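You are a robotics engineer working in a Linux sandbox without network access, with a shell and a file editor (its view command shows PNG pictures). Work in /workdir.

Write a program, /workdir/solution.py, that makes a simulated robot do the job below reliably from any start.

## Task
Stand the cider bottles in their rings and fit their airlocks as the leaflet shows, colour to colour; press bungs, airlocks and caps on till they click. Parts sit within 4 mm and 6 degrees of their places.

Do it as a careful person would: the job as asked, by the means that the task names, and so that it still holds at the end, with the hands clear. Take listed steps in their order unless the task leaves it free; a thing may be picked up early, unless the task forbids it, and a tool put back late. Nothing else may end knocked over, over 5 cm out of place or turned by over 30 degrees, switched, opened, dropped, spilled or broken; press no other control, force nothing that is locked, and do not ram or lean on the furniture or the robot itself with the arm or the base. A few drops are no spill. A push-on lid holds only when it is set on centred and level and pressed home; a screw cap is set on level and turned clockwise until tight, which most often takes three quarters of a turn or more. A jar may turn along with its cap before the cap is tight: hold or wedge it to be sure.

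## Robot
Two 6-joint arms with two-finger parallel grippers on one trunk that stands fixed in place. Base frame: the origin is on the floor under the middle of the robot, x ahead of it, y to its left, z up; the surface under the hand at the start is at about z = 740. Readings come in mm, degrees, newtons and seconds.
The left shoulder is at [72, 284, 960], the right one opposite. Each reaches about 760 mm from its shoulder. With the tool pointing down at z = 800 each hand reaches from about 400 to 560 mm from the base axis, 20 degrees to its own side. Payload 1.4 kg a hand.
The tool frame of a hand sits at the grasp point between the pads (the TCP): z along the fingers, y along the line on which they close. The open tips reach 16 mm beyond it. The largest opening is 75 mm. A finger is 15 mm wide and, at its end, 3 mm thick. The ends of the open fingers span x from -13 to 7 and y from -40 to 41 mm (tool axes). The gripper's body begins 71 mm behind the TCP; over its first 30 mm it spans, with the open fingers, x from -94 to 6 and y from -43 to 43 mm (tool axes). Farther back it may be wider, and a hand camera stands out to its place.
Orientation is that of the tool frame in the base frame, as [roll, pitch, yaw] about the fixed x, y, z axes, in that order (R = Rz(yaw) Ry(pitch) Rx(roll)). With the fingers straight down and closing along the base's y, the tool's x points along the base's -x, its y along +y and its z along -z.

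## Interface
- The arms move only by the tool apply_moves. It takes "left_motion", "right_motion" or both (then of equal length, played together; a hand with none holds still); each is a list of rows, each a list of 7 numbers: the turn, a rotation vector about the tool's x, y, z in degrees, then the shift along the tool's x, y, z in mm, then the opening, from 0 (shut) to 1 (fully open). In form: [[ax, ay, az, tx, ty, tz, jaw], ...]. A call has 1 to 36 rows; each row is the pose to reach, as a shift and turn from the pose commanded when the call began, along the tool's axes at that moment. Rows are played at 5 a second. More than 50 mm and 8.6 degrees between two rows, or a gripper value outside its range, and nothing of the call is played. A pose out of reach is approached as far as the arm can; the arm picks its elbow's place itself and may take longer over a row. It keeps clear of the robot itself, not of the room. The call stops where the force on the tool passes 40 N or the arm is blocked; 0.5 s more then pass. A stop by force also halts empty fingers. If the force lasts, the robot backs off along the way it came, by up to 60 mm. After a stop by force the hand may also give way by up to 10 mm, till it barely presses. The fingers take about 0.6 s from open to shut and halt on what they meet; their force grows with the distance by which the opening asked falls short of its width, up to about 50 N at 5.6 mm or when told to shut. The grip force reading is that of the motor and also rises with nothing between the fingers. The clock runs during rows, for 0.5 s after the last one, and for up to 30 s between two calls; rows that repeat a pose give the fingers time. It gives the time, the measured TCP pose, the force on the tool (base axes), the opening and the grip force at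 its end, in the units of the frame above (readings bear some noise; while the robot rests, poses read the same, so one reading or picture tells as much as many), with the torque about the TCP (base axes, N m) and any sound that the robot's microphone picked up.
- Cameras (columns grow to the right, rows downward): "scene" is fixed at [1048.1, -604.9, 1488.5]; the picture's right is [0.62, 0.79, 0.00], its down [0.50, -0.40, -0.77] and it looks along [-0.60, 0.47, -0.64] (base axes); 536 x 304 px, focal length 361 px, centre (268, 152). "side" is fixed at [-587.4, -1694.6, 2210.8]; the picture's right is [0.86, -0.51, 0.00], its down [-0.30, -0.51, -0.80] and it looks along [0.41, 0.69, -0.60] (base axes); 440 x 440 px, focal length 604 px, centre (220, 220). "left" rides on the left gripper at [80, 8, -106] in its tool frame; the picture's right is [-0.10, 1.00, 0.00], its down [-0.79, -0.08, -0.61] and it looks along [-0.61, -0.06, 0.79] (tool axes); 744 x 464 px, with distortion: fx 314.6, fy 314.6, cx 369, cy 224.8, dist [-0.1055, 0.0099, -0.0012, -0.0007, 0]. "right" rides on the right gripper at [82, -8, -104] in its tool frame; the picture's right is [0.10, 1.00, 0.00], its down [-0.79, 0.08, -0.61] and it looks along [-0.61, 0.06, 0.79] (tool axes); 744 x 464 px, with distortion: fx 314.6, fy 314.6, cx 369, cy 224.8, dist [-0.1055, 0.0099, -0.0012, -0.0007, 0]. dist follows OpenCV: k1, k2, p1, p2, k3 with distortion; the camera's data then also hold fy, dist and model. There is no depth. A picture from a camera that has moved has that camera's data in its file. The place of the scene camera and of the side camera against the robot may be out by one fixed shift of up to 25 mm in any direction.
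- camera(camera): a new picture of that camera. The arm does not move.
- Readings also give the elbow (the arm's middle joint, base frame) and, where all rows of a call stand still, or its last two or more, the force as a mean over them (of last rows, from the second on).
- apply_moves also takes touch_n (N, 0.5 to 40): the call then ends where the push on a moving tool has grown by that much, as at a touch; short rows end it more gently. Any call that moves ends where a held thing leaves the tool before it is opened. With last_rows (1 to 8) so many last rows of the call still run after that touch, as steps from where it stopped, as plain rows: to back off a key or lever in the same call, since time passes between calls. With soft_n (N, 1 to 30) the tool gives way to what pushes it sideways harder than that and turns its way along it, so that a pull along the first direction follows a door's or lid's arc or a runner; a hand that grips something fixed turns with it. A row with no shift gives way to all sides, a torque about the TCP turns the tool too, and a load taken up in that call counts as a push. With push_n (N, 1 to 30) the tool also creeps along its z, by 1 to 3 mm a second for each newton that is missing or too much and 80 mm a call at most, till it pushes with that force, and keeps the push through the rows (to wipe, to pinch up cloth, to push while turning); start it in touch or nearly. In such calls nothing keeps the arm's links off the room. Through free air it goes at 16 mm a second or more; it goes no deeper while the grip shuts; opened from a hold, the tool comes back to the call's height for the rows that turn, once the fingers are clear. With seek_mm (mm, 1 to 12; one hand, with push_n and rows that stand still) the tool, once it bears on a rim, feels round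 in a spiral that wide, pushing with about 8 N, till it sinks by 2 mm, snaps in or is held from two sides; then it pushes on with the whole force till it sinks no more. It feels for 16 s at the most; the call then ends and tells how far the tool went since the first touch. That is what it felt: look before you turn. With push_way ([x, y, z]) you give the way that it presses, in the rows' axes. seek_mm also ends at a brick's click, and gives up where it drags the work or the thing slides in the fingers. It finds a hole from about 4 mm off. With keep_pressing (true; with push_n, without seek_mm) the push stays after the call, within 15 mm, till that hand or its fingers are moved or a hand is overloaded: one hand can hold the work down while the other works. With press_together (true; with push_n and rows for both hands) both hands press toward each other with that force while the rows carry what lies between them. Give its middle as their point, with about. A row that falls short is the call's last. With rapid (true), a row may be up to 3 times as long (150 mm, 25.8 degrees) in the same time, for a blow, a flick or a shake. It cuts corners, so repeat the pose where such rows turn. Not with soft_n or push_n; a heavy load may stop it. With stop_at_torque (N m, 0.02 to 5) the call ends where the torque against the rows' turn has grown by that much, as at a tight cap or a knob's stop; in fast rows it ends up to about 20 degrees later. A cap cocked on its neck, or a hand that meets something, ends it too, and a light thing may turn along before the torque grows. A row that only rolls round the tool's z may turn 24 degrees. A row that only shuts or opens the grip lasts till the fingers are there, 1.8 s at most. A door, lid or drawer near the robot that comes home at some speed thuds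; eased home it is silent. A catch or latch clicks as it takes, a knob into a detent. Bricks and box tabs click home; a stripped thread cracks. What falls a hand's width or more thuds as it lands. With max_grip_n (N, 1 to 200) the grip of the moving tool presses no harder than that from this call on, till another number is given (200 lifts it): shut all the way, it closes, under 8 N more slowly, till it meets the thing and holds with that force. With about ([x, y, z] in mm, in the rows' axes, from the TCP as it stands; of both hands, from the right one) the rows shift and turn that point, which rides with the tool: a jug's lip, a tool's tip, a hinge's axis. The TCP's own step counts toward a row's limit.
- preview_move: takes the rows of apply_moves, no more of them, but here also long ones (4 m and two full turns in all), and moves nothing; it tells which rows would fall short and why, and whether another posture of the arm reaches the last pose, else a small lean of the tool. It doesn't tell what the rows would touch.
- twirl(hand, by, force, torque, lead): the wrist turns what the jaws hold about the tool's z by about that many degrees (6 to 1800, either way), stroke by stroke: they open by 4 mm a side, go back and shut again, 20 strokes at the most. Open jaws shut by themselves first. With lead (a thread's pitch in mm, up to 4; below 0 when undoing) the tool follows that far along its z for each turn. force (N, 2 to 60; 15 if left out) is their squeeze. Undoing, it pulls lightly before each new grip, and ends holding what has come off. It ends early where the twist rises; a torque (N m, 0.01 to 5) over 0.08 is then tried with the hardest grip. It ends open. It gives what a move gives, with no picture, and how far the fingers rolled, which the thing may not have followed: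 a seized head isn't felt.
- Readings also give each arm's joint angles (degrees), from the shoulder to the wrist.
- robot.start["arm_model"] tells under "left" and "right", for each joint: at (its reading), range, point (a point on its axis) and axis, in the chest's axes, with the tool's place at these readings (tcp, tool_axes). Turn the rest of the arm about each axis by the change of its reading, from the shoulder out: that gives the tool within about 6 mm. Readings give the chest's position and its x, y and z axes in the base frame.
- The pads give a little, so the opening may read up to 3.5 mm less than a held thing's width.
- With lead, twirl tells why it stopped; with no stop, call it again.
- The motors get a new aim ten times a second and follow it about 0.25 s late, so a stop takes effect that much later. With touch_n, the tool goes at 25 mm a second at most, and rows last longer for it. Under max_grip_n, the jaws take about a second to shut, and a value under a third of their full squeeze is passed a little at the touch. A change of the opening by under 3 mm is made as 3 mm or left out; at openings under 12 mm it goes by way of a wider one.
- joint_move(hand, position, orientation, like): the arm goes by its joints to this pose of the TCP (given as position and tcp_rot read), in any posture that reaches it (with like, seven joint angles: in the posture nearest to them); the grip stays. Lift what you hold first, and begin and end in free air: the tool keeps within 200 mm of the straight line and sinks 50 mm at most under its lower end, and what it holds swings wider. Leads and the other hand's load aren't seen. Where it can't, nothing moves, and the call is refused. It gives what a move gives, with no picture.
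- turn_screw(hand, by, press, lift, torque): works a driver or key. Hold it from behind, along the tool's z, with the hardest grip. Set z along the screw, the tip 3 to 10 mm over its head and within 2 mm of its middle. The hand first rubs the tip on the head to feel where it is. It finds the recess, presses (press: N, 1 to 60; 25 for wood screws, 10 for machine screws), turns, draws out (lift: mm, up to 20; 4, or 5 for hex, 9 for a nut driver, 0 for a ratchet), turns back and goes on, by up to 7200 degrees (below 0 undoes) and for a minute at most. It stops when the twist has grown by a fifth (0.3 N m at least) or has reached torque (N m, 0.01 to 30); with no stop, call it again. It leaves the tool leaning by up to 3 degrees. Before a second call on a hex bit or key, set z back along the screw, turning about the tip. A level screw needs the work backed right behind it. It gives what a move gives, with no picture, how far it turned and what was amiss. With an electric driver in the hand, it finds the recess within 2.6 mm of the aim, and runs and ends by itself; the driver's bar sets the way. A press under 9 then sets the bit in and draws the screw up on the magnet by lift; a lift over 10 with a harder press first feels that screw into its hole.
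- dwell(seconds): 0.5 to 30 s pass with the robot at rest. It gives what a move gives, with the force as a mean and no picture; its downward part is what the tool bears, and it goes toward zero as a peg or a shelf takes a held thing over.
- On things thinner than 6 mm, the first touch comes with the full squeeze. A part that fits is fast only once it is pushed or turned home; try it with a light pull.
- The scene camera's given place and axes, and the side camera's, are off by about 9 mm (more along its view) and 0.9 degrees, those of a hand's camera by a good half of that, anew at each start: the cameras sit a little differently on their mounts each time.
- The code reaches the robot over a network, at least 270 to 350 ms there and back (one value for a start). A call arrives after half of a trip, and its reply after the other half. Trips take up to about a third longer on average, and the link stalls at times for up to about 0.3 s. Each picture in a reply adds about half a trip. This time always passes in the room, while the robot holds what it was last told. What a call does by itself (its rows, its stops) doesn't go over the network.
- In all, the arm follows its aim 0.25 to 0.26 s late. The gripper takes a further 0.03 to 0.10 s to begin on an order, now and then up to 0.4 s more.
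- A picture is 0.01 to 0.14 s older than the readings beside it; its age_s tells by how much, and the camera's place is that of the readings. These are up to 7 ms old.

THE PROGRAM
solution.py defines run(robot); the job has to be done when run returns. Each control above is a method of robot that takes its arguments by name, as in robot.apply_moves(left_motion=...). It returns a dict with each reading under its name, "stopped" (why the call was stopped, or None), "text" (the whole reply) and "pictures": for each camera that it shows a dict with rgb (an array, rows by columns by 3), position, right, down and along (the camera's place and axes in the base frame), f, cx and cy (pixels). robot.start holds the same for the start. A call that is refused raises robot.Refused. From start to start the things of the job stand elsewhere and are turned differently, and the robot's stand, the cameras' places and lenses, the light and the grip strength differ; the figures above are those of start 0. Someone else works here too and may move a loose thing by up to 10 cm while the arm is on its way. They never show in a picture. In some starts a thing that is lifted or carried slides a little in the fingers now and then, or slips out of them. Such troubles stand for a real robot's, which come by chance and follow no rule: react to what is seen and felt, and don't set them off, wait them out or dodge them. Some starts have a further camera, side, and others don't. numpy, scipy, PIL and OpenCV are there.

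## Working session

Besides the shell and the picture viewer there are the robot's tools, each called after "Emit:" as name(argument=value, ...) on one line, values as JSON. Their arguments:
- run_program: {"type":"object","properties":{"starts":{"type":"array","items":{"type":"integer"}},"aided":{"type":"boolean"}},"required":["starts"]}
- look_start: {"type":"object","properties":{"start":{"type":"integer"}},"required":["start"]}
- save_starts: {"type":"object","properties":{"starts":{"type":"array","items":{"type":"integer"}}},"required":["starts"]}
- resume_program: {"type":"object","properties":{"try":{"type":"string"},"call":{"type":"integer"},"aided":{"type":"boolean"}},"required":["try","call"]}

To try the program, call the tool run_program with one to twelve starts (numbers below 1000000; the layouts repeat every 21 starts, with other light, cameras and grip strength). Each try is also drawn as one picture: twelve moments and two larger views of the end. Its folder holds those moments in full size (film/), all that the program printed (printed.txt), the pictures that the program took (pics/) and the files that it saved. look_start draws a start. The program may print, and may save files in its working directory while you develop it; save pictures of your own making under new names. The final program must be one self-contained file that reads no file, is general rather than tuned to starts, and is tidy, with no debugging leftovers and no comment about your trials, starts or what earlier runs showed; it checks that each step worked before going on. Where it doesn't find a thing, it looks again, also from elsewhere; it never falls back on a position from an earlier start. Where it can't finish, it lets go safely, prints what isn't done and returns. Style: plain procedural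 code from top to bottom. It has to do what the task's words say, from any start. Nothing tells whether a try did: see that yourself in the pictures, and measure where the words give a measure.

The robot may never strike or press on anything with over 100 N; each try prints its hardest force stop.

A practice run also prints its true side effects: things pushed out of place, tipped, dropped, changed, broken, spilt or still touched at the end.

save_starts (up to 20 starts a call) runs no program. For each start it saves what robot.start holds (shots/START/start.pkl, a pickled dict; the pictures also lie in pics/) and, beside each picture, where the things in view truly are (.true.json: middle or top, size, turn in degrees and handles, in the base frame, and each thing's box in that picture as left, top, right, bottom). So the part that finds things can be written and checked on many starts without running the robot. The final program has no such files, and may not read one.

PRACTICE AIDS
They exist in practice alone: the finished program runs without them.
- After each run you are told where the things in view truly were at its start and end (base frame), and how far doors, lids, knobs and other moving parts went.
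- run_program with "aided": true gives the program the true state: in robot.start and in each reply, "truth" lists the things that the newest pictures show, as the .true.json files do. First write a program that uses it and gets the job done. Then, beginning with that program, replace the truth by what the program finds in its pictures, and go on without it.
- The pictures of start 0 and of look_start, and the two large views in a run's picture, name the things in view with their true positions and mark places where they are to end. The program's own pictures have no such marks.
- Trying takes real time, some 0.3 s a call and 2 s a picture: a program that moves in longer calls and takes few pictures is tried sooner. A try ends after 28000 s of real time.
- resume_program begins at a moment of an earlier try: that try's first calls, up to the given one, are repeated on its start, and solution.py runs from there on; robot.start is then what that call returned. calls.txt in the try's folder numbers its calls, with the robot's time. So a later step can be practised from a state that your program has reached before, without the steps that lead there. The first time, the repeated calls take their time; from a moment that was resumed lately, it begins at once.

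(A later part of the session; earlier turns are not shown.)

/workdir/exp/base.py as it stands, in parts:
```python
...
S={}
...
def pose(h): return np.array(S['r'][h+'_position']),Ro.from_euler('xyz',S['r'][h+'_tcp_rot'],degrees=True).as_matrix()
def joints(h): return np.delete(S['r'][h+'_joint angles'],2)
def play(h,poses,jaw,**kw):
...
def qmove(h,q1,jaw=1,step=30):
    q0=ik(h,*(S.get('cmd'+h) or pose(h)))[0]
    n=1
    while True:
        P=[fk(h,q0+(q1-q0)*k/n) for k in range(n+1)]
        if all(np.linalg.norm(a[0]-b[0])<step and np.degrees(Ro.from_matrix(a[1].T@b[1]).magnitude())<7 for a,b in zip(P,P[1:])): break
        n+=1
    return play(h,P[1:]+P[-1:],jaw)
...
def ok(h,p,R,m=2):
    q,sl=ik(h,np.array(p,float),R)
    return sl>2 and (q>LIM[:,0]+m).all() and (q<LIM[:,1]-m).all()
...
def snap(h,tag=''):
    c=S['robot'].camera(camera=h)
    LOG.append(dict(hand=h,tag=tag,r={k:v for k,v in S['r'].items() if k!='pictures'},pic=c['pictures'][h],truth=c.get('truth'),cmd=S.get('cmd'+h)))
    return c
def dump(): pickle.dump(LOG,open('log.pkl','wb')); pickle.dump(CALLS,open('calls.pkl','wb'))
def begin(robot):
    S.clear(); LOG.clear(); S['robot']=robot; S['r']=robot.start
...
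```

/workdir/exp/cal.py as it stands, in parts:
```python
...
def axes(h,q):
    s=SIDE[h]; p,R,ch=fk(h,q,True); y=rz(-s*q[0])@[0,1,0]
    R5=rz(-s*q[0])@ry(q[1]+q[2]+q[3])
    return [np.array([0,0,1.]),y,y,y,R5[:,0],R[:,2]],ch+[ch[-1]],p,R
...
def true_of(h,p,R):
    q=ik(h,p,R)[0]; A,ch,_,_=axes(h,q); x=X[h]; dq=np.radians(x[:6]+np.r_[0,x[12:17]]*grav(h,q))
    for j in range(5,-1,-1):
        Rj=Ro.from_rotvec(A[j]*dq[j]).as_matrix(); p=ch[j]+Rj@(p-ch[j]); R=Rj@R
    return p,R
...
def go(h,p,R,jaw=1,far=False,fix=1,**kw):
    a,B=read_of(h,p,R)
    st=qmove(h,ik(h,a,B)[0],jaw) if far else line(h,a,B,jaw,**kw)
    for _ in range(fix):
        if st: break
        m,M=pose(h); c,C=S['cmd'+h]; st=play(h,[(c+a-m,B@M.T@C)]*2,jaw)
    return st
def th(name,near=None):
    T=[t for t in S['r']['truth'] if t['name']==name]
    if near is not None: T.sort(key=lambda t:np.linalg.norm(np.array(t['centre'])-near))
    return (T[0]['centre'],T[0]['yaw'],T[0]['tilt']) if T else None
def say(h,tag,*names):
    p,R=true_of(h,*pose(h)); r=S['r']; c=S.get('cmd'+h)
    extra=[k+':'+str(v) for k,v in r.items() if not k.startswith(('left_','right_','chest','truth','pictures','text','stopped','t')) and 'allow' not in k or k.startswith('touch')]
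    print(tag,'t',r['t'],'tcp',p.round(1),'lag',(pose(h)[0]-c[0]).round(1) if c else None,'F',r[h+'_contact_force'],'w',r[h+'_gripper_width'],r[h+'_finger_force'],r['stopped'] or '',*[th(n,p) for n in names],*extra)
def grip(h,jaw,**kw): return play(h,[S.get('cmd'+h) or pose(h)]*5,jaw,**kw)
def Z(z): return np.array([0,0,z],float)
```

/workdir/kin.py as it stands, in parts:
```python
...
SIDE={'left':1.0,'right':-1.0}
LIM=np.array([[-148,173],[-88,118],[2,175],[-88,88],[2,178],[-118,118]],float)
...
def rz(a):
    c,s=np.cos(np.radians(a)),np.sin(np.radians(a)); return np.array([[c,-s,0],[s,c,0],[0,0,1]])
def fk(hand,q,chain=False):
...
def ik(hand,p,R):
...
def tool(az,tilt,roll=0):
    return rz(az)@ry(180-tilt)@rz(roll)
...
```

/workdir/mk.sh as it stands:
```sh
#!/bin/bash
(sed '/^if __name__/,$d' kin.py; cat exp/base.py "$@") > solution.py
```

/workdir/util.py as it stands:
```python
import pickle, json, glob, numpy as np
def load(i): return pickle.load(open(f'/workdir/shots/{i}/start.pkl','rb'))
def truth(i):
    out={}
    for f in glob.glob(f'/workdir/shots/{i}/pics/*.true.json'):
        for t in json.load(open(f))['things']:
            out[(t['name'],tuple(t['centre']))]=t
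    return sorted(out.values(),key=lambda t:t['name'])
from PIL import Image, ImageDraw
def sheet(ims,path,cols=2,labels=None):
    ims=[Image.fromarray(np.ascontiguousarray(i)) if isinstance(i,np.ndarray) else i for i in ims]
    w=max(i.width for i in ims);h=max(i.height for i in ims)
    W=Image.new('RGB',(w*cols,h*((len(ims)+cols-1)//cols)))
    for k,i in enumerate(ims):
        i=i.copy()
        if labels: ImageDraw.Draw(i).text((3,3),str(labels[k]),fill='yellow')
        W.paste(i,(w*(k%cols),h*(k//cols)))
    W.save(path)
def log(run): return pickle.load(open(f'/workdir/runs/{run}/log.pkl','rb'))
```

Emit:
resume_program(try="010_start21", call=100, aided=true)

```text
start 21: the program ran to its end; ended at 170 s after 8 calls; force stops 0; side effects: cider flask green is still touched; cider bung green is still touched; picture: runs/011_start21/film.png
truly, at the start (base frame, mm): red trial bottle middle [316.0, 210.0, 812.0], turned -42.0 degrees; airlock float middle [316.0, -224.0, 762.0], turned 169.0 degrees; green trial bottle middle [641.0, -34.0, 812.0], turned 47.0 degrees; airlock float middle [488.0, -501.0, 762.0], turned 174.0 degrees; blue trial bottle middle [628.0, 107.0, 812.0], turned 46.0 degrees; airlock float middle [739.0, -301.0, 762.0], turned -62.0 degrees; red bung middle [262.0, -297.0, 753.0], turned -41.0 degrees; red airlock middle [524.0, -539.0, 757.0], turned 75.0 degrees; red airlock cap middle [336.0, -394.0, 747.0], turned -163.0 degrees; green bung middle [321.0, -492.0, 753.0], turned -78.0 degrees; green airlock middle [522.0, -249.0, 757.0], turned -110.0 degrees; green airlock cap middle [495.0, -595.0, 747.0], turned 54.0 degrees; blue bung middle [532.0, -426.0, 753.0], turned -126.0 degrees;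 blue airlock middle [599.0, -146.0, 757.0], turned -10.0 degrees; blue airlock cap middle [463.0, -331.0, 747.0], turned 29.0 degrees; airlock rack middle [610.0, -350.0, 755.0], turned -90.0 degrees
truly, at the end (base frame, mm): red trial bottle middle [316.0, 210.0, 812.0], turned -42.0 degrees; airlock float middle [316.0, -224.0, 762.0], turned 169.0 degrees; green trial bottle middle [504.0, -48.0, 835.0], turned 37.0 degrees; airlock float middle [488.0, -501.0, 762.0], turned 174.0 degrees; blue trial bottle middle [628.0, 107.0, 812.0], turned 46.0 degrees; airlock float middle [739.0, -301.0, 762.0], turned -62.0 degrees; red bung middle [262.0, -297.0, 753.0], turned -41.0 degrees; red airlock middle [524.0, -539.0, 757.0], turned 75.0 degrees; red airlock cap middle [336.0, -394.0, 747.0], turned -163.0 degrees; green bung middle [510.0, -46.0, 908.0], turned -17.0 degrees; green airlock middle [513.0, -44.0, 947.0], turned 85.0 degrees; green airlock cap middle [495.0, -595.0, 747.0], turned 54.0 degrees; blue bung middle [532.0, -426.0, 753.0], turned -126.0 degrees; blue airlock middle [599.0, -146.0, 757.0], turned -10.0 degrees; blue airlock cap middle [395.0, -376.0, 747.0], turned 33.0 degrees; leaflet middle [845.0, -10.0, 873.0], turned -99.0 degrees
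push8 t 156.4 tcp [509.3 -45.4 950.7] lag None F [-0.9, -1.3, 6.9] w 33.5 13.7  ([510.0, -46.0, 947.0], 83.0, 3) ([504.0, -49.0, 834.0], 38.0, 3)
[178.1, 69.4, -153.0]
push14 t 160.8 tcp [518.7 -40.  947.4] lag None F [-1.7, -1.3, 10.5] w 33.5 14.1  ([520.0, -40.0, 947.0], 82.0, 7) ([507.0, -46.0, 835.0], 36.0, 7)
[177.2, 75.1, -154.0]
push20 t 165.2 tcp [528.9 -35.2 940.3] lag None F [0.5, -0.2, 15.8] w 33.2 13.7  ([529.0, -36.0, 947.0], 84.0, 13) ([510.0, -45.0, 836.0], 36.0, 10)
[174.9, 81.5, -156.6]
push26 t 169.6 tcp [529.2 -34.1 875.5] lag None F [-5.5, -3.1, 20.4] w 30.4 11.1  ([511.0, -45.0, 947.0], 84.0, 4) ([503.0, -49.0, 834.0], 37.0, 4)
[176.4, 81.7, -155.0]
t: 169.6
left_position: [314.1, 298.4, 1140.8]
left_tcp_rot: [-180.0, 49.9, 180.0]
left_contact_force: [-0.5, 0.2, 1.0]
left_mean force: [0.06, -0.18, 0.12]
left_ft_torque: [0.01, -0.01, -0.01]
left_gripper_width: 75.0
left_finger_force: 0.0
left_joint angles: [0.6, -29.8, 0.0, 99.8, 60.1, 90.4, 0.4]
left_elbow: [-50.9, 301.0, 1189.2]
right_position: [530.7, -35.2, 873.0]
right_tcp_rot: [176.4, 81.7, -155.0]
right_contact_force: [-5.5, -3.1, 20.4]
right_mean force: [-2.82, -1.74, 16.15]
right_still pressing with: 26
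right_ft_torque: [-0.33, 0.6, 0.04]
right_gripper_width: 30.4
right_finger_force: 11.1
right_joint angles: [29.6, 37.7, 0.0, 125.8, -65.2, 90.9, 0.7]
right_elbow: [218.1, -210.1, 1169.2]
right joints allow a turn about the tool's z of: [120.0, -120.0]
chest position: [-0.3, 0.1, 959.9]
chest axes: [[1.0, 0.0, 0.0005], [0.0, 1.0, 0.0], [-0.0005, 0.0, 1.0]]
```

```bash
cd /workdir && cat > /tmp/t1.py <<'E'
import sys; sys.path.insert(0,'/workdir')
from kin import *
np.set_printoptions(precision=0,suppress=True,linewidth=170)
for z in (765,915,955,975,1000,1030):
  print(z,end=': ')
  for R0 in (250,300,350,400,440,480,520,560,600,650,700):
    for t in range(-10,90):
      q,sl=ik('right',np.array([60+R0,-300,z]),tool(0,t))
      if (q>LIM[:,0]+2).all() and (q<LIM[:,1]-2).all() and sl>5: break
    print(R0,t,end=' | ')
  print()
E
python3 /tmp/t1.py; python3 - <<'E'
import sys; sys.path.insert(0,'/workdir')
from util import *
for i in range(21):
    d=load(i); print(i,[round(v) for v in d['left_position']],[round(v) for v in d['right_position']],end=' ; ')
E
```

```text
765: 250 -10 | 300 -10 | 350 -10 | 400 -10 | 440 -10 | 480 -1 | 520 9 | 560 18 | 600 28 | 650 40 | 700 55 | 
915: 250 -10 | 300 -10 | 350 -10 | 400 -6 | 440 0 | 480 8 | 520 18 | 560 26 | 600 35 | 650 47 | 700 59 | 
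955: 250 -10 | 300 -10 | 350 -7 | 400 0 | 440 6 | 480 13 | 520 22 | 560 30 | 600 39 | 650 50 | 700 62 | 
975: 250 -10 | 300 -8 | 350 -3 | 400 3 | 440 8 | 480 15 | 520 24 | 560 32 | 600 41 | 650 52 | 700 64 | 
1000: 250 -6 | 300 -3 | 350 1 | 400 7 | 440 12 | 480 19 | 520 27 | 560 35 | 600 43 | 650 54 | 700 66 | 
1030: 250 2 | 300 4 | 350 7 | 400 12 | 440 17 | 480 23 | 520 31 | 560 39 | 600 47 | 650 57 | 700 69 | 
0 [270, -42, 971] [308, -435, 972] ; 1 [321, 96, 971] [243, -482, 971] ; 2 [229, 498, 971] [286, -422, 970] ; 3 [302, 143, 971] [252, -474, 970] ; 4 [159, 540, 999] [273, 19, 972] ; 5 [352, 238, 971] [280, -431, 968] ; 6 [292, 411, 969] [328, -266, 1006] ; 7 [308, 247, 971] [287, -421, 970] ; 8 [294, 159, 1018] [277, -442, 970] ; 9 [270, 447, 970] [336, -208, 971] ; 10 [181, 529, 972] [308, -370, 969] ; 11 [270, 45, 971] [215, -508, 995] ; 12 [270, 42, 971] [327, -220, 971] ; 13 [307, 133, 1001] [253, -473, 971] ; 14 [330, 219, 971] [297, -402, 970] ; 15 [271, 24, 972] [312, -244, 1014] ; 16 [269, 447, 970] [295, -156, 971] ; 17 [326, 222, 1009] [298, -400, 968] ; 18 [286, 426, 1012] [289, -168, 1010] ; 19 [348, 186, 971] [317, -105, 971] ; 20 [292, 414, 1011] [348, -299, 971] ; 
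```

```bash
cd /workdir && cat >> exp/cal.py <<'E'
COMP=np.array([.15,.15,.16,3.8,3.8,3.8])
def jac(h,q,pt=None):
    A,ch,p,R=axes(h,q); s=SIDE[h]; sg=[-s,1,1,1,-s,-s]
    if pt is None: pt=p
    return np.array([np.r_[np.cross(a*g,pt-c),a*g] for a,c,g in zip(A,ch,sg)]).T
def press2(h,jaw,names,off=(0,0,0),fs=range(3,40,3)):
    c0=S.get('cmd'+h) or pose(h); qc=ik(h,*c0)[0]; p0,R0=pose(h); pt0=p0+R0@off; J=jac(h,joints(h),pt0)
    ff=COMP*(-J[2]/1000); corr=np.zeros(6); S['tag']='press'
    for F in fs:
        st=play(h,[fk(h,qc+ff*(F-1.5)+corr),fk(h,qc+ff*F+corr)],jaw); say(h,'F%d'%F,*names)
        if st or S['r'].get('heard'): break
        m,M=pose(h); e=pt0-(m+M@off); e[2]=0
        corr+=np.degrees(np.linalg.solve(J,np.r_[e,Ro.from_matrix(R0@M.T).as_rotvec()*.5]))*.7
    play(h,[fk(h,qc+(ff*F+corr)*k) for k in np.linspace(.9,0,8)],jaw); say(h,'unload',*names); S['tag']=None
E
cat > exp/e8.py <<'E'
def run(robot):
    begin(robot); h='right'; n='green airlock'
    R=tool(29,23); c=np.array([501,-51,945.]); g=c+Z(20)
    go(h,g+Z(70)-rz(29)@[30,0,0],R,far=True); snap(h,'above'); go(h,g+Z(30),R); go(h,g,R); snap(h,'at'); say(h,'at',n)
    grip(h,0,max_grip_n=35); say(h,'shut',n)
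    press2(h,0,[n]); snap(h,'pressed')
    grip(h,1); say(h,'open',n); go(h,g+Z(60),R); snap(h,'done')
    n='airlock float'; R=tool(-20,25); g=np.array([488,-501,740+36.])
    go(h,g+Z(200),R,far=True); go(h,g+Z(50),R); snap(h,'pre'); go(h,g,R); snap(h,'at'); say(h,'at',n)
    grip(h,0,max_grip_n=12); say(h,'shut',n); go(h,g+Z(60),R,0); snap(h,'held'); say(h,'lift',n)
    p,Rt=true_of(h,*pose(h)); off=Rt.T@(np.array(th(n,p)[0])-p); print(off)
    go(h,np.array([430,-400,1030.]),R,0,far=True)
    R=tool(29,25); r=c+Z(41+22)-R@off
    go(h,r+Z(15),R,0,far=True); snap(h,'over'); say(h,'over',n); r[:2]+=c[:2]-th(n,r)[0][:2]
    for z in (4,-5,-12,-18):
        go(h,r+Z(z),R,0); say(h,z,n)
    snap(h,'in'); grip(h,.6); say(h,'open',n); go(h,r+Z(40),R,.6); snap(h,'done'); say(h,'done',n)
    n='green airlock cap'; R=tool(-34,27); g=np.array([495,-595,743.])-R@[6,0,16]+rz(-34)@[2,0,0]
    go(h,np.array([430,-450,1030.]),R,far=True); go(h,g+Z(50),R,far=True); snap(h,'pre'); go(h,g,R); snap(h,'at'); say(h,'at',n)
    grip(h,0,max_grip_n=12); say(h,'shut',n); go(h,g+Z(60),R,0); snap(h,'held'); say(h,'lift',n)
    p,Rt=true_of(h,*pose(h)); off=Rt.T@(np.array(th(n,p)[0])-p); print(off)
    go(h,np.array([430,-400,1030.]),tool(-20,27),0,far=True)
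    R=tool(29,27); r=c+Z(41+7)-R@off
    go(h,r+Z(15),R,0,far=True); snap(h,'over'); say(h,'over',n); r[:2]+=c[:2]-th(n,r)[0][:2]
    for z in (3,-3,-6,-9,-12):
        go(h,r+Z(z),R,0,fix=z>0); say(h,z,n)
    snap(h,'in'); grip(h,1); say(h,'open',n); go(h,r+Z(40),R); snap(h,'done'); say(h,'done',n)
    g=np.array(th(n)[0])+Z(7)-R@[6,0,16]; grip(h,0.1); go(h,g+Z(5),R,0.1); go(h,g,R,.1,fix=0); say(h,'touch',n)
    press2(h,.1,[n],np.array([6,0,16.])); go(h,g+Z(40),R,.1); grip(h,1); snap(h,'end'); say(h,'end',n)
    dump()
E
./mk.sh exp/cal.py exp/e8.py
```

```text
(no output)
```

Emit:
resume_program(try="010_start21", call=118, aided=true)

```text
start 21: the program crashed; ended at 259 s after 54 calls; force stops 1, the hardest at 43 N; side effects: none; picture: runs/012_start21/film.png
truly, at the start (base frame, mm): red trial bottle middle [316.0, 210.0, 812.0], turned -42.0 degrees; airlock float middle [316.0, -224.0, 762.0], turned 169.0 degrees; green trial bottle middle [641.0, -34.0, 812.0], turned 47.0 degrees; airlock float middle [488.0, -501.0, 762.0], turned 174.0 degrees; blue trial bottle middle [628.0, 107.0, 812.0], turned 46.0 degrees; airlock float middle [739.0, -301.0, 762.0], turned -62.0 degrees; red bung middle [262.0, -297.0, 753.0], turned -41.0 degrees; red airlock middle [524.0, -539.0, 757.0], turned 75.0 degrees; red airlock cap middle [336.0, -394.0, 747.0], turned -163.0 degrees; green bung middle [321.0, -492.0, 753.0], turned -78.0 degrees; green airlock middle [522.0, -249.0, 757.0], turned -110.0 degrees; green airlock cap middle [495.0, -595.0, 747.0], turned 54.0 degrees; blue bung middle [532.0, -426.0, 753.0], turned -126.0 degrees; blue airlock middle [599.0, -146.0, 757.0], turned -10.0 degrees; blue airlock cap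 middle [463.0, -331.0, 747.0], turned 29.0 degrees; airlock rack middle [610.0, -350.0, 755.0], turned -90.0 degrees
truly, at the end (base frame, mm): red trial bottle middle [316.0, 210.0, 812.0], turned -42.0 degrees; airlock float middle [316.0, -224.0, 762.0], turned 169.0 degrees; green trial bottle middle [508.0, -87.0, 815.0], turned 14.0 degrees; airlock float middle [289.0, -24.0, 751.0], turned 61.0 degrees; blue trial bottle middle [628.0, 107.0, 812.0], turned 46.0 degrees; airlock float middle [739.0, -301.0, 762.0], turned -62.0 degrees; red bung middle [262.0, -297.0, 753.0], turned -41.0 degrees; red airlock middle [524.0, -536.0, 757.0], turned 47.0 degrees; red airlock cap middle [336.0, -394.0, 747.0], turned -163.0 degrees; green bung middle [524.0, -158.0, 823.0], turned 7.0 degrees; green airlock middle [532.0, -195.0, 828.0], turned 26.0 degrees; green airlock cap middle [495.0, -595.0, 747.0], turned 54.0 degrees; blue bung middle [532.0, -426.0, 753.0], turned -126.0 degrees; blue airlock middle [599.0, -146.0, 757.0], turned -10.0 degrees; blue airlock cap middle [395.0, -376.0, 747.0], turned 33.0 degrees; airlock rack middle [610.0, -350.0, 755.0], turned -90.0 degrees
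.0, 1022.0], -128.0, 0) stops so far:1, the hardest at 43 N
4 t 241.6 tcp [ 502.7  -50.  1007.4] lag [-0.9  0.2  1.4] F [-2.7, -1.6, -1.6] w 20.1 14.4  ([503.0, -50.0, 1014.0], -128.0, 0) stops so far:1, the hardest at 43 N
-5 t 244.0 tcp [502.5 -50.9 998.2] lag [-1.1  0.1  1. ] F [-2.3, -1.2, -1.9] w 20.1 14.4  ([503.0, -50.0, 1004.0], -128.0, 0) stops so far:1, the hardest at 43 N
-12 t 246.4 tcp [503.2 -50.4 992.1] lag [-0.1  0.4  2.7] F [-2.0, -2.1, -1.3] w 20.1 14.8  ([504.0, -50.0, 998.0], -128.0, 0) stops so far:1, the hardest at 43 N
-18 t 248.9 tcp [502.5 -51.7 984.9] lag [-0.5 -0.8  1.6] F [4.6, 2.1, 1.7] w 20.1 14.2  ([503.0, -50.0, 990.0], -128.0, 0) stops so far:1, the hardest at 43 N
open t 251.5 tcp [501.9 -52.  984.2] lag [-1.1 -1.   0.9] F [2.2, 1.1, 1.5] w 45.0 0.0  ([290.0, -22.0, 751.0], 60.0, 90) heard:thud stops so far:1, the hardest at 43 N
UNREACHABLE [ 502.08761222  -51.29995726 1042.12939681] (array([28.73402643, 53.05557074, 13.76078511, 88.49767595, 88.66735253,
        0.30923169]), np.float64(-15.32323101663394))
done t 253.8 tcp [ 502.3  -51.4 1018.5] lag [  0.5  -0.2 -48.4] F [-0.3, -0.6, 1.2] w 45.0 0.1  ([289.0, -24.0, 751.0], 61.0, 89) right hand out of reach, approached as far as the arm can:row 1 (row 1: the arm can't take that pose from this posture; short by 23.0 mm and 0.0 degrees) stops so far:1, the hardest at 43 N
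Traceback (most recent call last):
  File "solution.py", line 150, in run
    go(h,np.array([430,-450,1030.]),R,far=True); go(h,g+Z(50),R,far=True); snap(h,'pre'); go(h,g,R); snap(h,'at'); say(h,'at',n)
    ~~^^^^^^^^^^^^^^^^^^^^^^^^^^^^^^^^^^^^^^^^^
  File "solution.py", line 106, in go
    m,M=pose(h); c,C=S['cmd'+h]; st=play(h,[(c+a-m,B@M.T@C)]*2,jaw)
                                    ~~~~^^^^^^^^^^^^^^^^^^^^^^^^^^^
  File "solution.py", line 48, in play
    S['r']=S['robot'].apply_moves(**{h+'_motion':[[float(v) for v in r] for r in rows]},**kw)
           ~~~~~~~~~~~~~~~~~~~~~~^^^^^^^^^^^^^^^^^^^^^^^^^^^^^^^^^^^^^^^^^^^^^^^^^^^^^^^^^^^^
Refused: row 1 steps farther than a row can; nothing moved
```

```bash
cd /workdir && head -22 runs/012_start21/printed.txt | cut -c1-200
```

```text
at t 185.0 tcp [500.5 -50.3 965. ] lag [-0.4  0.6  0.6] F [2.0, 1.1, 1.2] w 75.0 0.0  ([501.0, -51.0, 945.0], 86.0, 0)
shut t 188.8 tcp [501.1 -50.5 966.5] lag [0.2 0.4 2.1] F [2.4, 1.6, 3.1] w 33.2 29.9  ([501.0, -50.0, 946.0], 87.0, 1)
F3 t 190.0 tcp [500.7 -50.4 965.4] lag [2.3 2.1 4.1] F [-3.6, -2.2, 0.3] w 33.2 30.3  ([500.0, -50.0, 946.0], 87.0, 1)
F6 t 191.3 tcp [500.8 -50.6 964.9] lag [4.7 3.6 6.7] F [-2.0, 0.6, 6.2] w 33.2 29.5  ([500.0, -50.0, 945.0], 87.0, 1)
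F9 t 192.5 tcp [500.6 -49.8 964.5] lag [6.9 5.9 9.3] F [1.9, 0.7, 11.2] w 33.2 29.5  ([501.0, -50.0, 945.0], 87.0, 1)
F12 t 193.8 tcp [500.7 -50.  963.8] lag [ 9.3  7.8 11.6] F [-3.2, -2.1, 8.4] w 33.2 29.7  ([501.0, -50.0, 945.0], 87.0, 1)
F15 t 195.0 tcp [500.  -50.5 963.3] lag [11.1  9.3 14. ] F [-2.1, -1.7, 10.7] w 33.2 29.5  ([500.0, -50.0, 945.0], 87.0, 1)
F18 t 196.3 tcp [500.3 -51.1 962.6] lag [13.4 10.3 16.2] F [-1.6, -1.3, 13.9] w 33.2 30.3  ([501.0, -50.0, 945.0], 87.0, 1)
F21 t 197.5 tcp [499.8 -51.9 962. ] lag [15.1 10.7 18.4] F [0.3, -0.9, 18.3] w 33.2 29.6  ([501.0, -50.0, 945.0], 87.0, 1)
F24 t 198.8 tcp [500.5 -52.4 960.4] lag [17.5 10.9 19.7] F [-2.2, -0.3, 19.5] w 32.9 28.8  ([501.0, -51.0, 944.0], 87.0, 0) heard:snap
unload t 201.2 tcp [501.  -49.6 965.1] lag [0.2 1.3 0.7] F [-0.3, -0.2, -0.3] w 32.9 29.3  ([501.0, -51.0, 944.0], 87.0, 0)
open t 203.8 tcp [500.1 -50.4 965.6] lag [-0.7  0.5  1.2] F [-1.1, -0.5, -1.4] w 74.4 0.0  ([501.0, -51.0, 944.0], 87.0, 0)
UNREACHABLE [ 501.  -51. 1025.] (array([28.82546127, 54.8356179 , 13.76078511, 88.69800284, 88.69114819,
        0.3987125 ]), np.float64(-12.517564901259675))
at t 219.8 tcp [ 486.6 -500.7  755.9] lag None F [0.0, 0.5, 5.6] w 74.4 0.1 stopped in row 5 (right hand): the force on the tool passed its limit at 43 N (the readings are from after the stop); the co
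shut t 225.9 tcp [ 486.6 -500.6  756.3] lag [0.  0.1 0.4] F [-2.1, -0.3, 1.7] w 20.1 14.5  ([486.0, -500.0, 762.0], -177.0, 0) stops so far:1, the hardest at 43 N
lift t 229.1 tcp [ 488.5 -501.   836.1] lag [-1.6  0.5 -3. ] F [0.3, 0.3, -0.4] w 20.1 14.6  ([488.0, -500.0, 842.0], -177.0, 1) stops so far:1, the hardest at 43 N
[-1.75069872  0.7896334  -5.66112971]
UNREACHABLE [ 502.08761222  -51.29995726 1017.12939681] (array([28.74290878, 55.2351695 , 13.76078511, 86.28368343, 88.67110802,
        0.31728185]), np.float64(-0.7304662104745603))
over t 238.8 tcp [ 501.   -51.6 1015.5] lag [-2.8 -2.1 -0.9] F [-1.6, -0.7, -0.9] w 20.1 14.5  ([501.0, -51.0, 1022.0], -128.0, 0) stops so far:1, the hardest at 43 N
4 t 241.6 tcp [ 502.7  -50.  1007.4] lag [-0.9  0.2  1.4] F [-2.7, -1.6, -1.6] w 20.1 14.4  ([503.0, -50.0, 1014.0], -128.0, 0) stops so far:1, the hardest at 43 N
```

View /workdir/runs/012_start21/film.png

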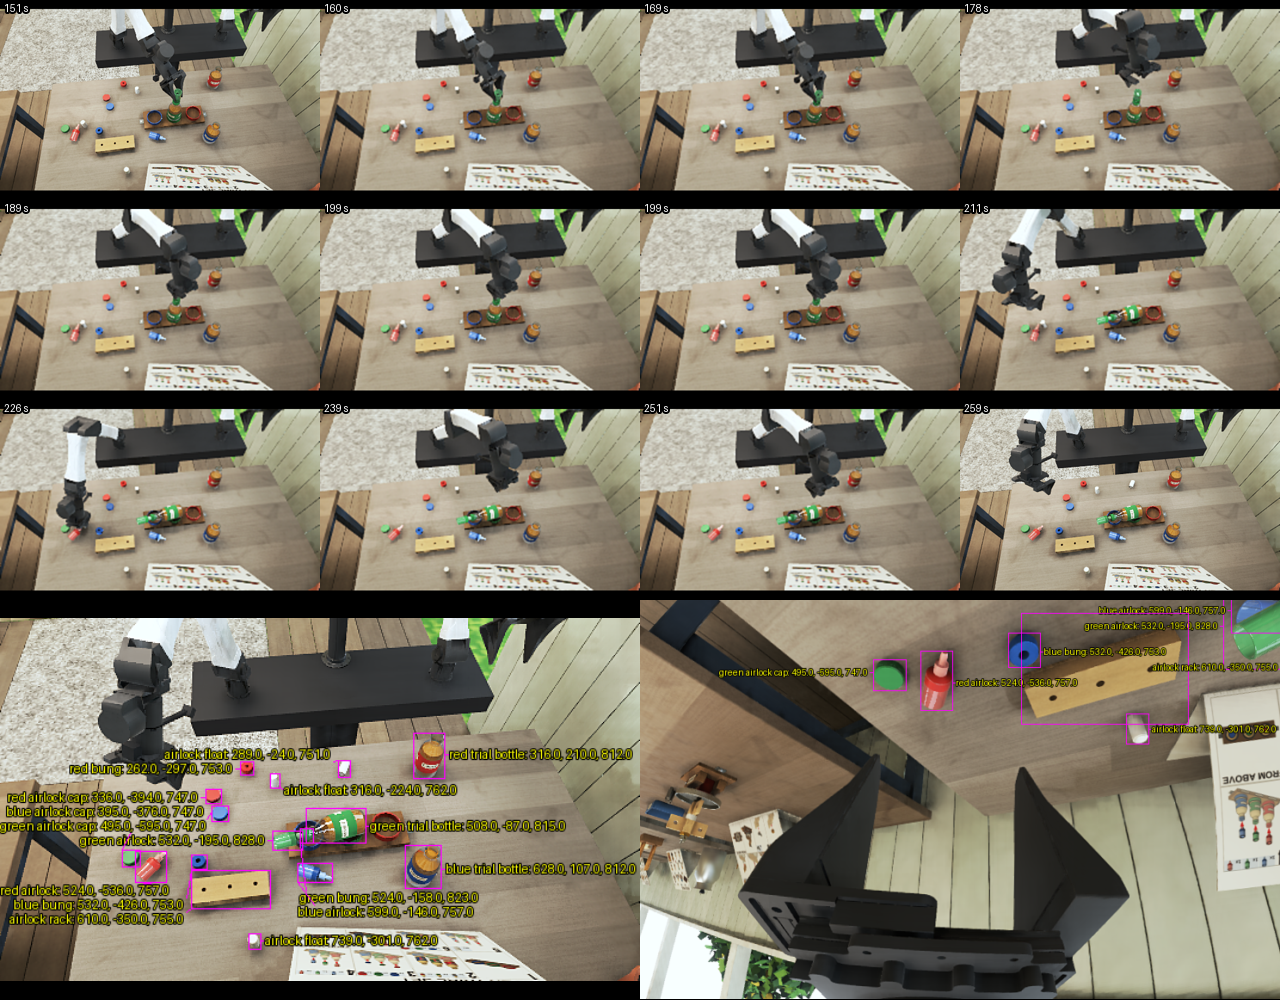

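```bash
cd /workdir && grep -n "20[0-9]\.[0-9] s" runs/012_start21/calls.txt | tr '\n' ';'; cat > exp/e9.py <<'E'
def run(robot):
    begin(robot); h='right'; c=np.array([501,-51,944.])
    def away(jaw):
        p,R=true_of(h,*pose(h)); go(h,p+Z(35)-rz(29)@[30,0,0],tool(29,30),jaw,fix=0); go(h,np.array([420,-130,1060.]),tool(25,30),jaw,fix=0)
    away(1)
    n='airlock float'; R=tool(10,25); g=np.array([316,-224,740+36.])
    go(h,g+Z(200),R,far=True); go(h,g+Z(50),R); snap(h,'pre'); go(h,g,R); snap(h,'at'); say(h,'at',n)
    grip(h,0,max_grip_n=12); say(h,'shut',n); go(h,g+Z(60),R,0); snap(h,'held'); say(h,'lift',n)
    p,Rt=true_of(h,*pose(h)); off=Rt.T@(np.array(th(n,p)[0])-p); print(off)
    go(h,np.array([420,-130,1060.]),tool(25,30),0,far=True)
    R=tool(29,33); r=c+Z(41+22)-tool(29,25)@off
    R=tool(29,25); go(h,r+Z(15)-rz(29)@[20,0,0],tool(29,30),0); 
    R=tool(29,29); go(h,r+Z(6),R,0); snap(h,'over'); say(h,'over',n); r[:2]+=c[:2]-th(n,r)[0][:2]
    for z in (2,-5,-12,-18):
        go(h,r+Z(z),R if z>-10 else tool(29,26),0); say(h,z,n)
    snap(h,'in'); grip(h,.6); say(h,'open',n); go(h,r+Z(5),tool(29,33),.6); snap(h,'done'); say(h,'done',n)
    away(1)
    n='green airlock cap'; R=tool(-34,31); g=np.array([495,-595,743.])-R@[6,0,16]+rz(-34)@[2,0,0]
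    go(h,np.array([430,-450,1030.]),R,far=True); go(h,g+Z(50),R,far=True); snap(h,'pre'); go(h,g,R); snap(h,'at'); say(h,'at',n)
    grip(h,0,max_grip_n=12); say(h,'shut',n); go(h,g+Z(60),R,0); snap(h,'held'); say(h,'lift',n)
    p,Rt=true_of(h,*pose(h)); off=Rt.T@(np.array(th(n,p)[0])-p); print(off)
    go(h,np.array([430,-400,1030.]),tool(-20,31),0,far=True); go(h,np.array([420,-130,1060.]),tool(25,31),0,far=True)
    R=tool(29,31); r=c+Z(41+7)-R@off
    go(h,r+Z(10),R,0); snap(h,'over'); say(h,'over',n); r[:2]+=c[:2]-th(n,r)[0][:2]
    for z in (3,-3,-6,-9,-12):
        go(h,r+Z(z),R,0,fix=z>0); say(h,z,n)
    snap(h,'in'); grip(h,1); say(h,'open',n); go(h,r+Z(18),R); snap(h,'done'); say(h,'done',n)
    g=np.array(th(n)[0])+Z(7)-R@[6,0,16]; grip(h,0.1); go(h,g+Z(5),R,0.1); go(h,g,R,.1,fix=0); say(h,'touch',n)
    press2(h,.1,[n],np.array([6,0,16.])); go(h,g+Z(10),R,.1); grip(h,1); snap(h,'end'); say(h,'end',n); away(1)
    dump()
E
./mk.sh exp/cal.py exp/e9.py
```

```text
136:136 201.2 s apply_moves;137:137 201.6 s camera;138:138 203.8 s apply_moves;139:139 205.3 s apply_moves;140:140 206.4 s apply_moves;141:141 206.8 s camera;
```

Emit:
resume_program(try="012_start21", call=138, aided=true)

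```text
start 21: the program ran to its end; ended at 332 s after 83 calls; force stops 0; side effects: none; picture: runs/013_start21/film.png
truly, at the start (base frame, mm): red trial bottle middle [316.0, 210.0, 812.0], turned -42.0 degrees; airlock float middle [316.0, -224.0, 762.0], turned 169.0 degrees; green trial bottle middle [641.0, -34.0, 812.0], turned 47.0 degrees; airlock float middle [488.0, -501.0, 762.0], turned 174.0 degrees; blue trial bottle middle [628.0, 107.0, 812.0], turned 46.0 degrees; airlock float middle [739.0, -301.0, 762.0], turned -62.0 degrees; red bung middle [262.0, -297.0, 753.0], turned -41.0 degrees; red airlock middle [524.0, -539.0, 757.0], turned 75.0 degrees; red airlock cap middle [336.0, -394.0, 747.0], turned -163.0 degrees; green bung middle [321.0, -492.0, 753.0], turned -78.0 degrees; green airlock middle [522.0, -249.0, 757.0], turned -110.0 degrees; green airlock cap middle [495.0, -595.0, 747.0], turned 54.0 degrees; blue bung middle [532.0, -426.0, 753.0], turned -126.0 degrees; blue airlock middle [599.0, -146.0, 757.0], turned -10.0 degrees; blue airlock cap middle [463.0, -331.0, 747.0], turned 29.0 degrees; airlock rack middle [610.0, -350.0, 755.0], turned -90.0 degrees
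truly, at the end (base frame, mm): red trial bottle middle [316.0, 210.0, 812.0], turned -42.0 degrees; airlock float middle [500.0, -51.0, 959.0], turned -165.0 degrees; green trial bottle middle [501.0, -51.0, 832.0], turned 38.0 degrees; airlock float middle [488.0, -501.0, 762.0], turned 174.0 degrees; blue trial bottle middle [628.0, 107.0, 812.0], turned 46.0 degrees; airlock float middle [739.0, -301.0, 762.0], turned -62.0 degrees; red bung middle [262.0, -297.0, 753.0], turned -41.0 degrees; red airlock middle [524.0, -539.0, 757.0], turned 75.0 degrees; red airlock cap middle [336.0, -394.0, 747.0], turned -163.0 degrees; green bung middle [501.0, -51.0, 906.0], turned -16.0 degrees; green airlock middle [501.0, -51.0, 944.0], turned 87.0 degrees; green airlock cap middle [501.0, -51.0, 983.0], turned 116.0 degrees; blue bung middle [532.0, -426.0, 753.0], turned -126.0 degrees; blue airlock middle [599.0, -146.0, 757.0], turned -10.0 degrees; blue airlock cap middle [395.0, -376.0, 747.0], turned 33.0 degrees; airlock rack middle [610.0, -350.0, 755.0], turned -90.0 degrees
 760.9] lag [ 0.4 -0.5  1.7] F [-0.3, 1.1, 0.6] w 75.0 0.0  ([495.0, -595.0, 747.0], 54.0, 0)
shut t 273.9 tcp [ 494.8 -594.4  760.8] lag [ 0.3 -0.9  1.6] F [0.5, -0.3, 0.0] w 39.4 13.9  ([495.0, -595.0, 747.0], 54.0, 0)
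lift t 276.8 tcp [ 493.9 -594.5  820. ] lag [ 0.2 -0.4 -0.6] F [0.9, -1.7, -0.8] w 39.4 13.7  ([495.0, -594.0, 806.0], 54.0, 0)
[ 6.63514854  1.01992454 12.30908507]
over t 289.6 tcp [ 500.8  -52.2 1015. ] lag [ 0.  -0.5  0.5] F [-4.6, -3.0, -1.3] w 39.4 13.8  ([503.0, -51.0, 1003.0], 117.0, 1)
3 t 292.5 tcp [ 499.   -52.4 1008.9] lag [-0.2  0.1  0.1] F [1.8, 0.6, 0.7] w 39.4 13.5  ([501.0, -51.0, 996.0], 117.0, 1)
-3 t 293.6 tcp [ 498.6  -51.8 1002.7] lag [-0.3  0.4 -0.2] F [1.0, -0.1, 2.1] w 39.4 13.3  ([501.0, -51.0, 991.0], 117.0, 1)
-6 t 294.6 tcp [ 499.1  -51.7 1000.4] lag [0.2 0.5 0.5] F [1.8, 1.1, 0.7] w 39.4 13.6  ([501.0, -51.0, 988.0], 117.0, 1)
-9 t 295.7 tcp [499.5 -52.6 996.8] lag [ 0.5 -0.4 -0.1] F [2.5, 0.6, 2.2] w 39.4 13.4  ([501.0, -51.0, 984.0], 117.0, 1)
-12 t 296.8 tcp [499.7 -52.1 995.8] lag [0.8 0.1 1.8] F [1.9, 1.9, 3.9] w 39.4 13.6  ([502.0, -51.0, 984.0], 117.0, 1)
open t 299.8 tcp [499.9 -52.1 996.1] lag [1.  0.1 2.1] F [0.2, -0.5, -0.8] w 75.0 0.0  ([502.0, -51.0, 984.0], 116.0, 0)
done t 302.3 tcp [ 500.2  -51.4 1024.4] lag [1.8 2.5 0.2] F [-1.5, -0.6, -1.5] w 75.0 0.1  ([502.0, -51.0, 984.0], 116.0, 0)
touch t 312.4 tcp [ 498.9  -51.  1007. ] lag [-0.4  1.5 -0.8] F [-2.9, -2.8, -1.9] w 8.1 0.2  ([502.0, -51.0, 984.0], 116.0, 0)
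F3 t 313.7 tcp [ 499.3  -52.2 1006.6] lag [3.7 2.5 3. ] F [2.4, 2.0, 5.3] w 8.1 0.4  ([502.0, -51.0, 984.0], 116.0, 0)
F6 t 315.0 tcp [ 498.6  -52.1 1005.4] lag [7.  4.  5.9] F [-2.4, -2.6, 2.7] w 8.1 0.1  ([502.0, -51.0, 984.0], 116.0, 0)
F9 t 316.3 tcp [ 498.1  -51.1 1004.7] lag [10.   6.4  9.2] F [-2.6, -1.3, 4.8] w 8.1 0.3  ([501.0, -51.0, 984.0], 116.0, 0)
F12 t 317.7 tcp [ 497.4  -51.3 1003.9] lag [12.6  8.4 12.3] F [-2.4, -1.6, 7.5] w 8.1 0.0  ([501.0, -51.0, 984.0], 116.0, 0)
F15 t 318.9 tcp [ 498.1  -52.  1003.4] lag [16.1  9.7 15.6] F [-2.5, -2.0, 10.3] w 8.1 0.1  ([502.0, -50.0, 984.0], 116.0, 0)
F18 t 320.3 tcp [ 497.4  -52.6 1001.7] lag [18.7 10.6 17.6] F [-1.0, -0.9, 12.9] w 8.1 0.1  ([501.0, -51.0, 983.0], 116.0, 0) heard:snap
unload t 322.8 tcp [ 500.   -51.9 1009. ] lag [0.7 0.5 1.2] F [-0.6, 0.4, 0.1] w 8.1 0.1  ([501.0, -51.0, 983.0], 116.0, 0)
end t 327.5 tcp [ 498.6  -53.4 1016.8] lag [ 0.2  1.2 -0.7] F [2.0, 0.2, 0.1] w 75.0 0.0  ([501.0, -51.0, 983.0], 116.0, 0)
```

```bash
cd /workdir && head -12 runs/013_start21/printed.txt | cut -c1-170; python3 -c "
from util import *
L=log('013_start21'); print([l['tag'] for l in L])
sheet([L[i]['pic']['rgb'][:340,170:570] for i in range(len(L))],'view/a.png',4,[l['tag'] for l in L])"
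```

```text
at t 218.1 tcp [ 316.4 -223.8  776.6] lag [-0.3 -0.2  0.4] F [-1.0, 0.0, -1.5] w 74.4 0.0  ([316.0, -224.0, 762.0], 169.0, 0)
shut t 224.1 tcp [ 316.7 -224.   776.6] lag [ 0.  -0.4  0.4] F [-0.9, 1.2, 0.8] w 20.1 11.8  ([316.0, -224.0, 762.0], 169.0, 0)
lift t 227.0 tcp [ 316.6 -225.2  836.6] lag [-0.2 -1.9  1.3] F [-1.1, -0.6, -0.1] w 20.1 11.8  ([317.0, -224.0, 822.0], 170.0, 0)
[ 5.59839106  1.16639456 13.53325992]
over t 237.7 tcp [ 501.7  -51.9 1027.4] lag [-0.8  1.2  0. ] F [-1.7, -0.9, -1.1] w 20.1 12.0  ([503.0, -49.0, 1014.0], -172.0, 4)
2 t 240.7 tcp [ 500.4  -54.  1026.1] lag [-0.5  0.9  1.8] F [-1.8, -1.4, -0.9] w 20.1 12.3  ([501.0, -51.0, 1013.0], -172.0, 4)
-5 t 243.0 tcp [ 499.8  -54.7 1017.8] lag [0.3 1.2 0. ] F [-1.1, 0.0, -0.8] w 20.1 12.3  ([501.0, -52.0, 1005.0], -172.0, 4)
-12 t 245.3 tcp [ 498.9  -54.4 1008.7] lag [ 0.7 -0.1  1.3] F [1.4, 0.2, 0.9] w 20.1 12.3  ([500.0, -52.0, 995.0], -172.0, 1)
-18 t 247.7 tcp [ 498.9  -54.6 1002.9] lag [ 1.4 -0.5 -0.8] F [1.7, 1.9, 0.9] w 20.1 11.7  ([500.0, -53.0, 989.0], -172.0, 1)
open t 250.2 tcp [ 498.5  -53.9 1003.4] lag [ 1.   0.2 -0.3] F [1.8, 1.3, 2.2] w 45.3 0.0  ([500.0, -51.0, 959.0], -165.0, 0)
done t 252.7 tcp [ 499.   -54.  1026.7] lag [ 1.1  1.2 -0.7] F [1.6, 1.4, 2.0] w 45.3 0.1  ([500.0, -51.0, 959.0], -165.0, 0)
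at t 268.9 tcp [ 494.9 -594.   760.9] lag [ 0.4 -0.5  1.7] F [-0.3, 1.1, 0.6] w 75.0 0.0  ([495.0, -595.0, 747.0], 54.0, 0)
['pre', 'at', 'held', 'over', 'in', 'done', 'pre', 'at', 'held', 'over', 'in', 'done', 'end']
```

View /workdir/view/a.png

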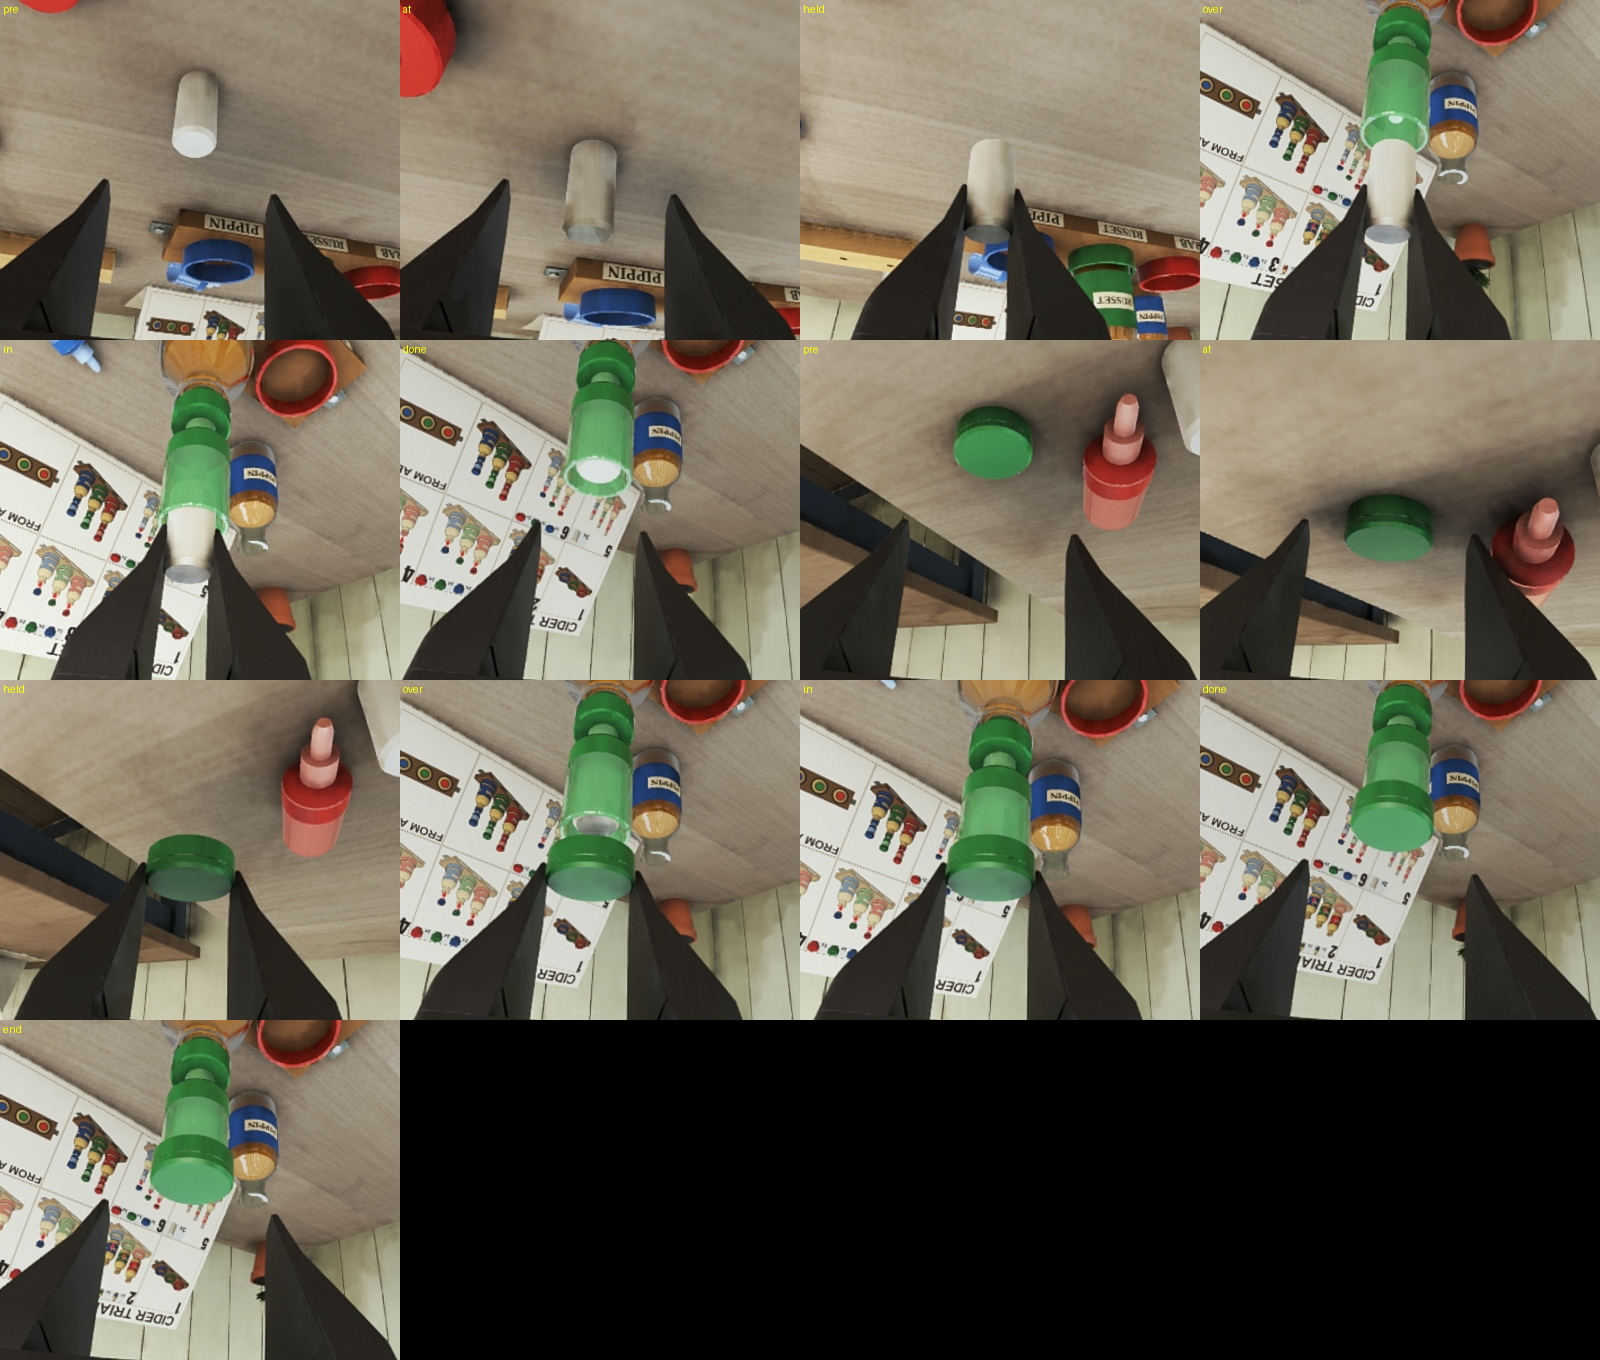

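```bash
cd /workdir && cat > exp/e10.py <<'E'
def run(robot):
    begin(robot); h='left'; out=[]
    qmove(h,ik(h,np.array([450,430,1000.]),tool(15,40))[0],0)
    def low(R):
        P=np.array([[6,0,16],[-6,0,14],[-94,43,-64],[-94,-43,-64],[6,43,-70],[6,-43,-70]])
        return max((-(P@R.T)[:,2]).max(),-(R@[85,8,-108])[2]+30)
    for p,az,t,ro in [([620,440],14,t,0) for t in (30,46,52,58,66,76,86)]+[([620,440],14,60,r) for r in (20,40,60,-20,-40,-60)]+[([640,440],14,t,r) for r in (90,-90,115) for t in (55,70,80)]+[([400,400],16+90,-t,0) for t in (25,38,48,58)]:
        R=tool(az,t,ro); z=740+low(R)+8; g=np.array([*p,z])
        if not ok(h,g,R) or not ok(h,g+Z(50),R): print('skip',t,ro); continue
        go(h,g+Z(50),R,0,far=True,fix=0); go(h,g,R,0); z0=pose(h)[0][2]-S['cmd'+h][0][2]
        c,C=S['cmd'+h]
        for k in range(1,14):
            st=play(h,[(c-Z(4*k),C)],0)
            if st or pose(h)[0][2]-(c[2]-4*k)-z0>5: break
        P,Q=true_of(h,*pose(h)); d=Q.T@[0,0,-1]; out.append((d,P[2]-740,S['r'][h+'_contact_force']))
        print(t,ro,d.round(2),round(P[2]-740,1),'cam',round(P[2]-740-d@[80,8,-106],1),'tip',round(P[2]-740-d@[6,0,16],1),S['r'][h+'_contact_force'][2],k)
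        go(h,g+Z(50),R,0,fix=0)
    pickle.dump(out,open('sup.pkl','wb'))
E
./mk.sh exp/cal.py exp/e10.py
```

```text
(no output)
```

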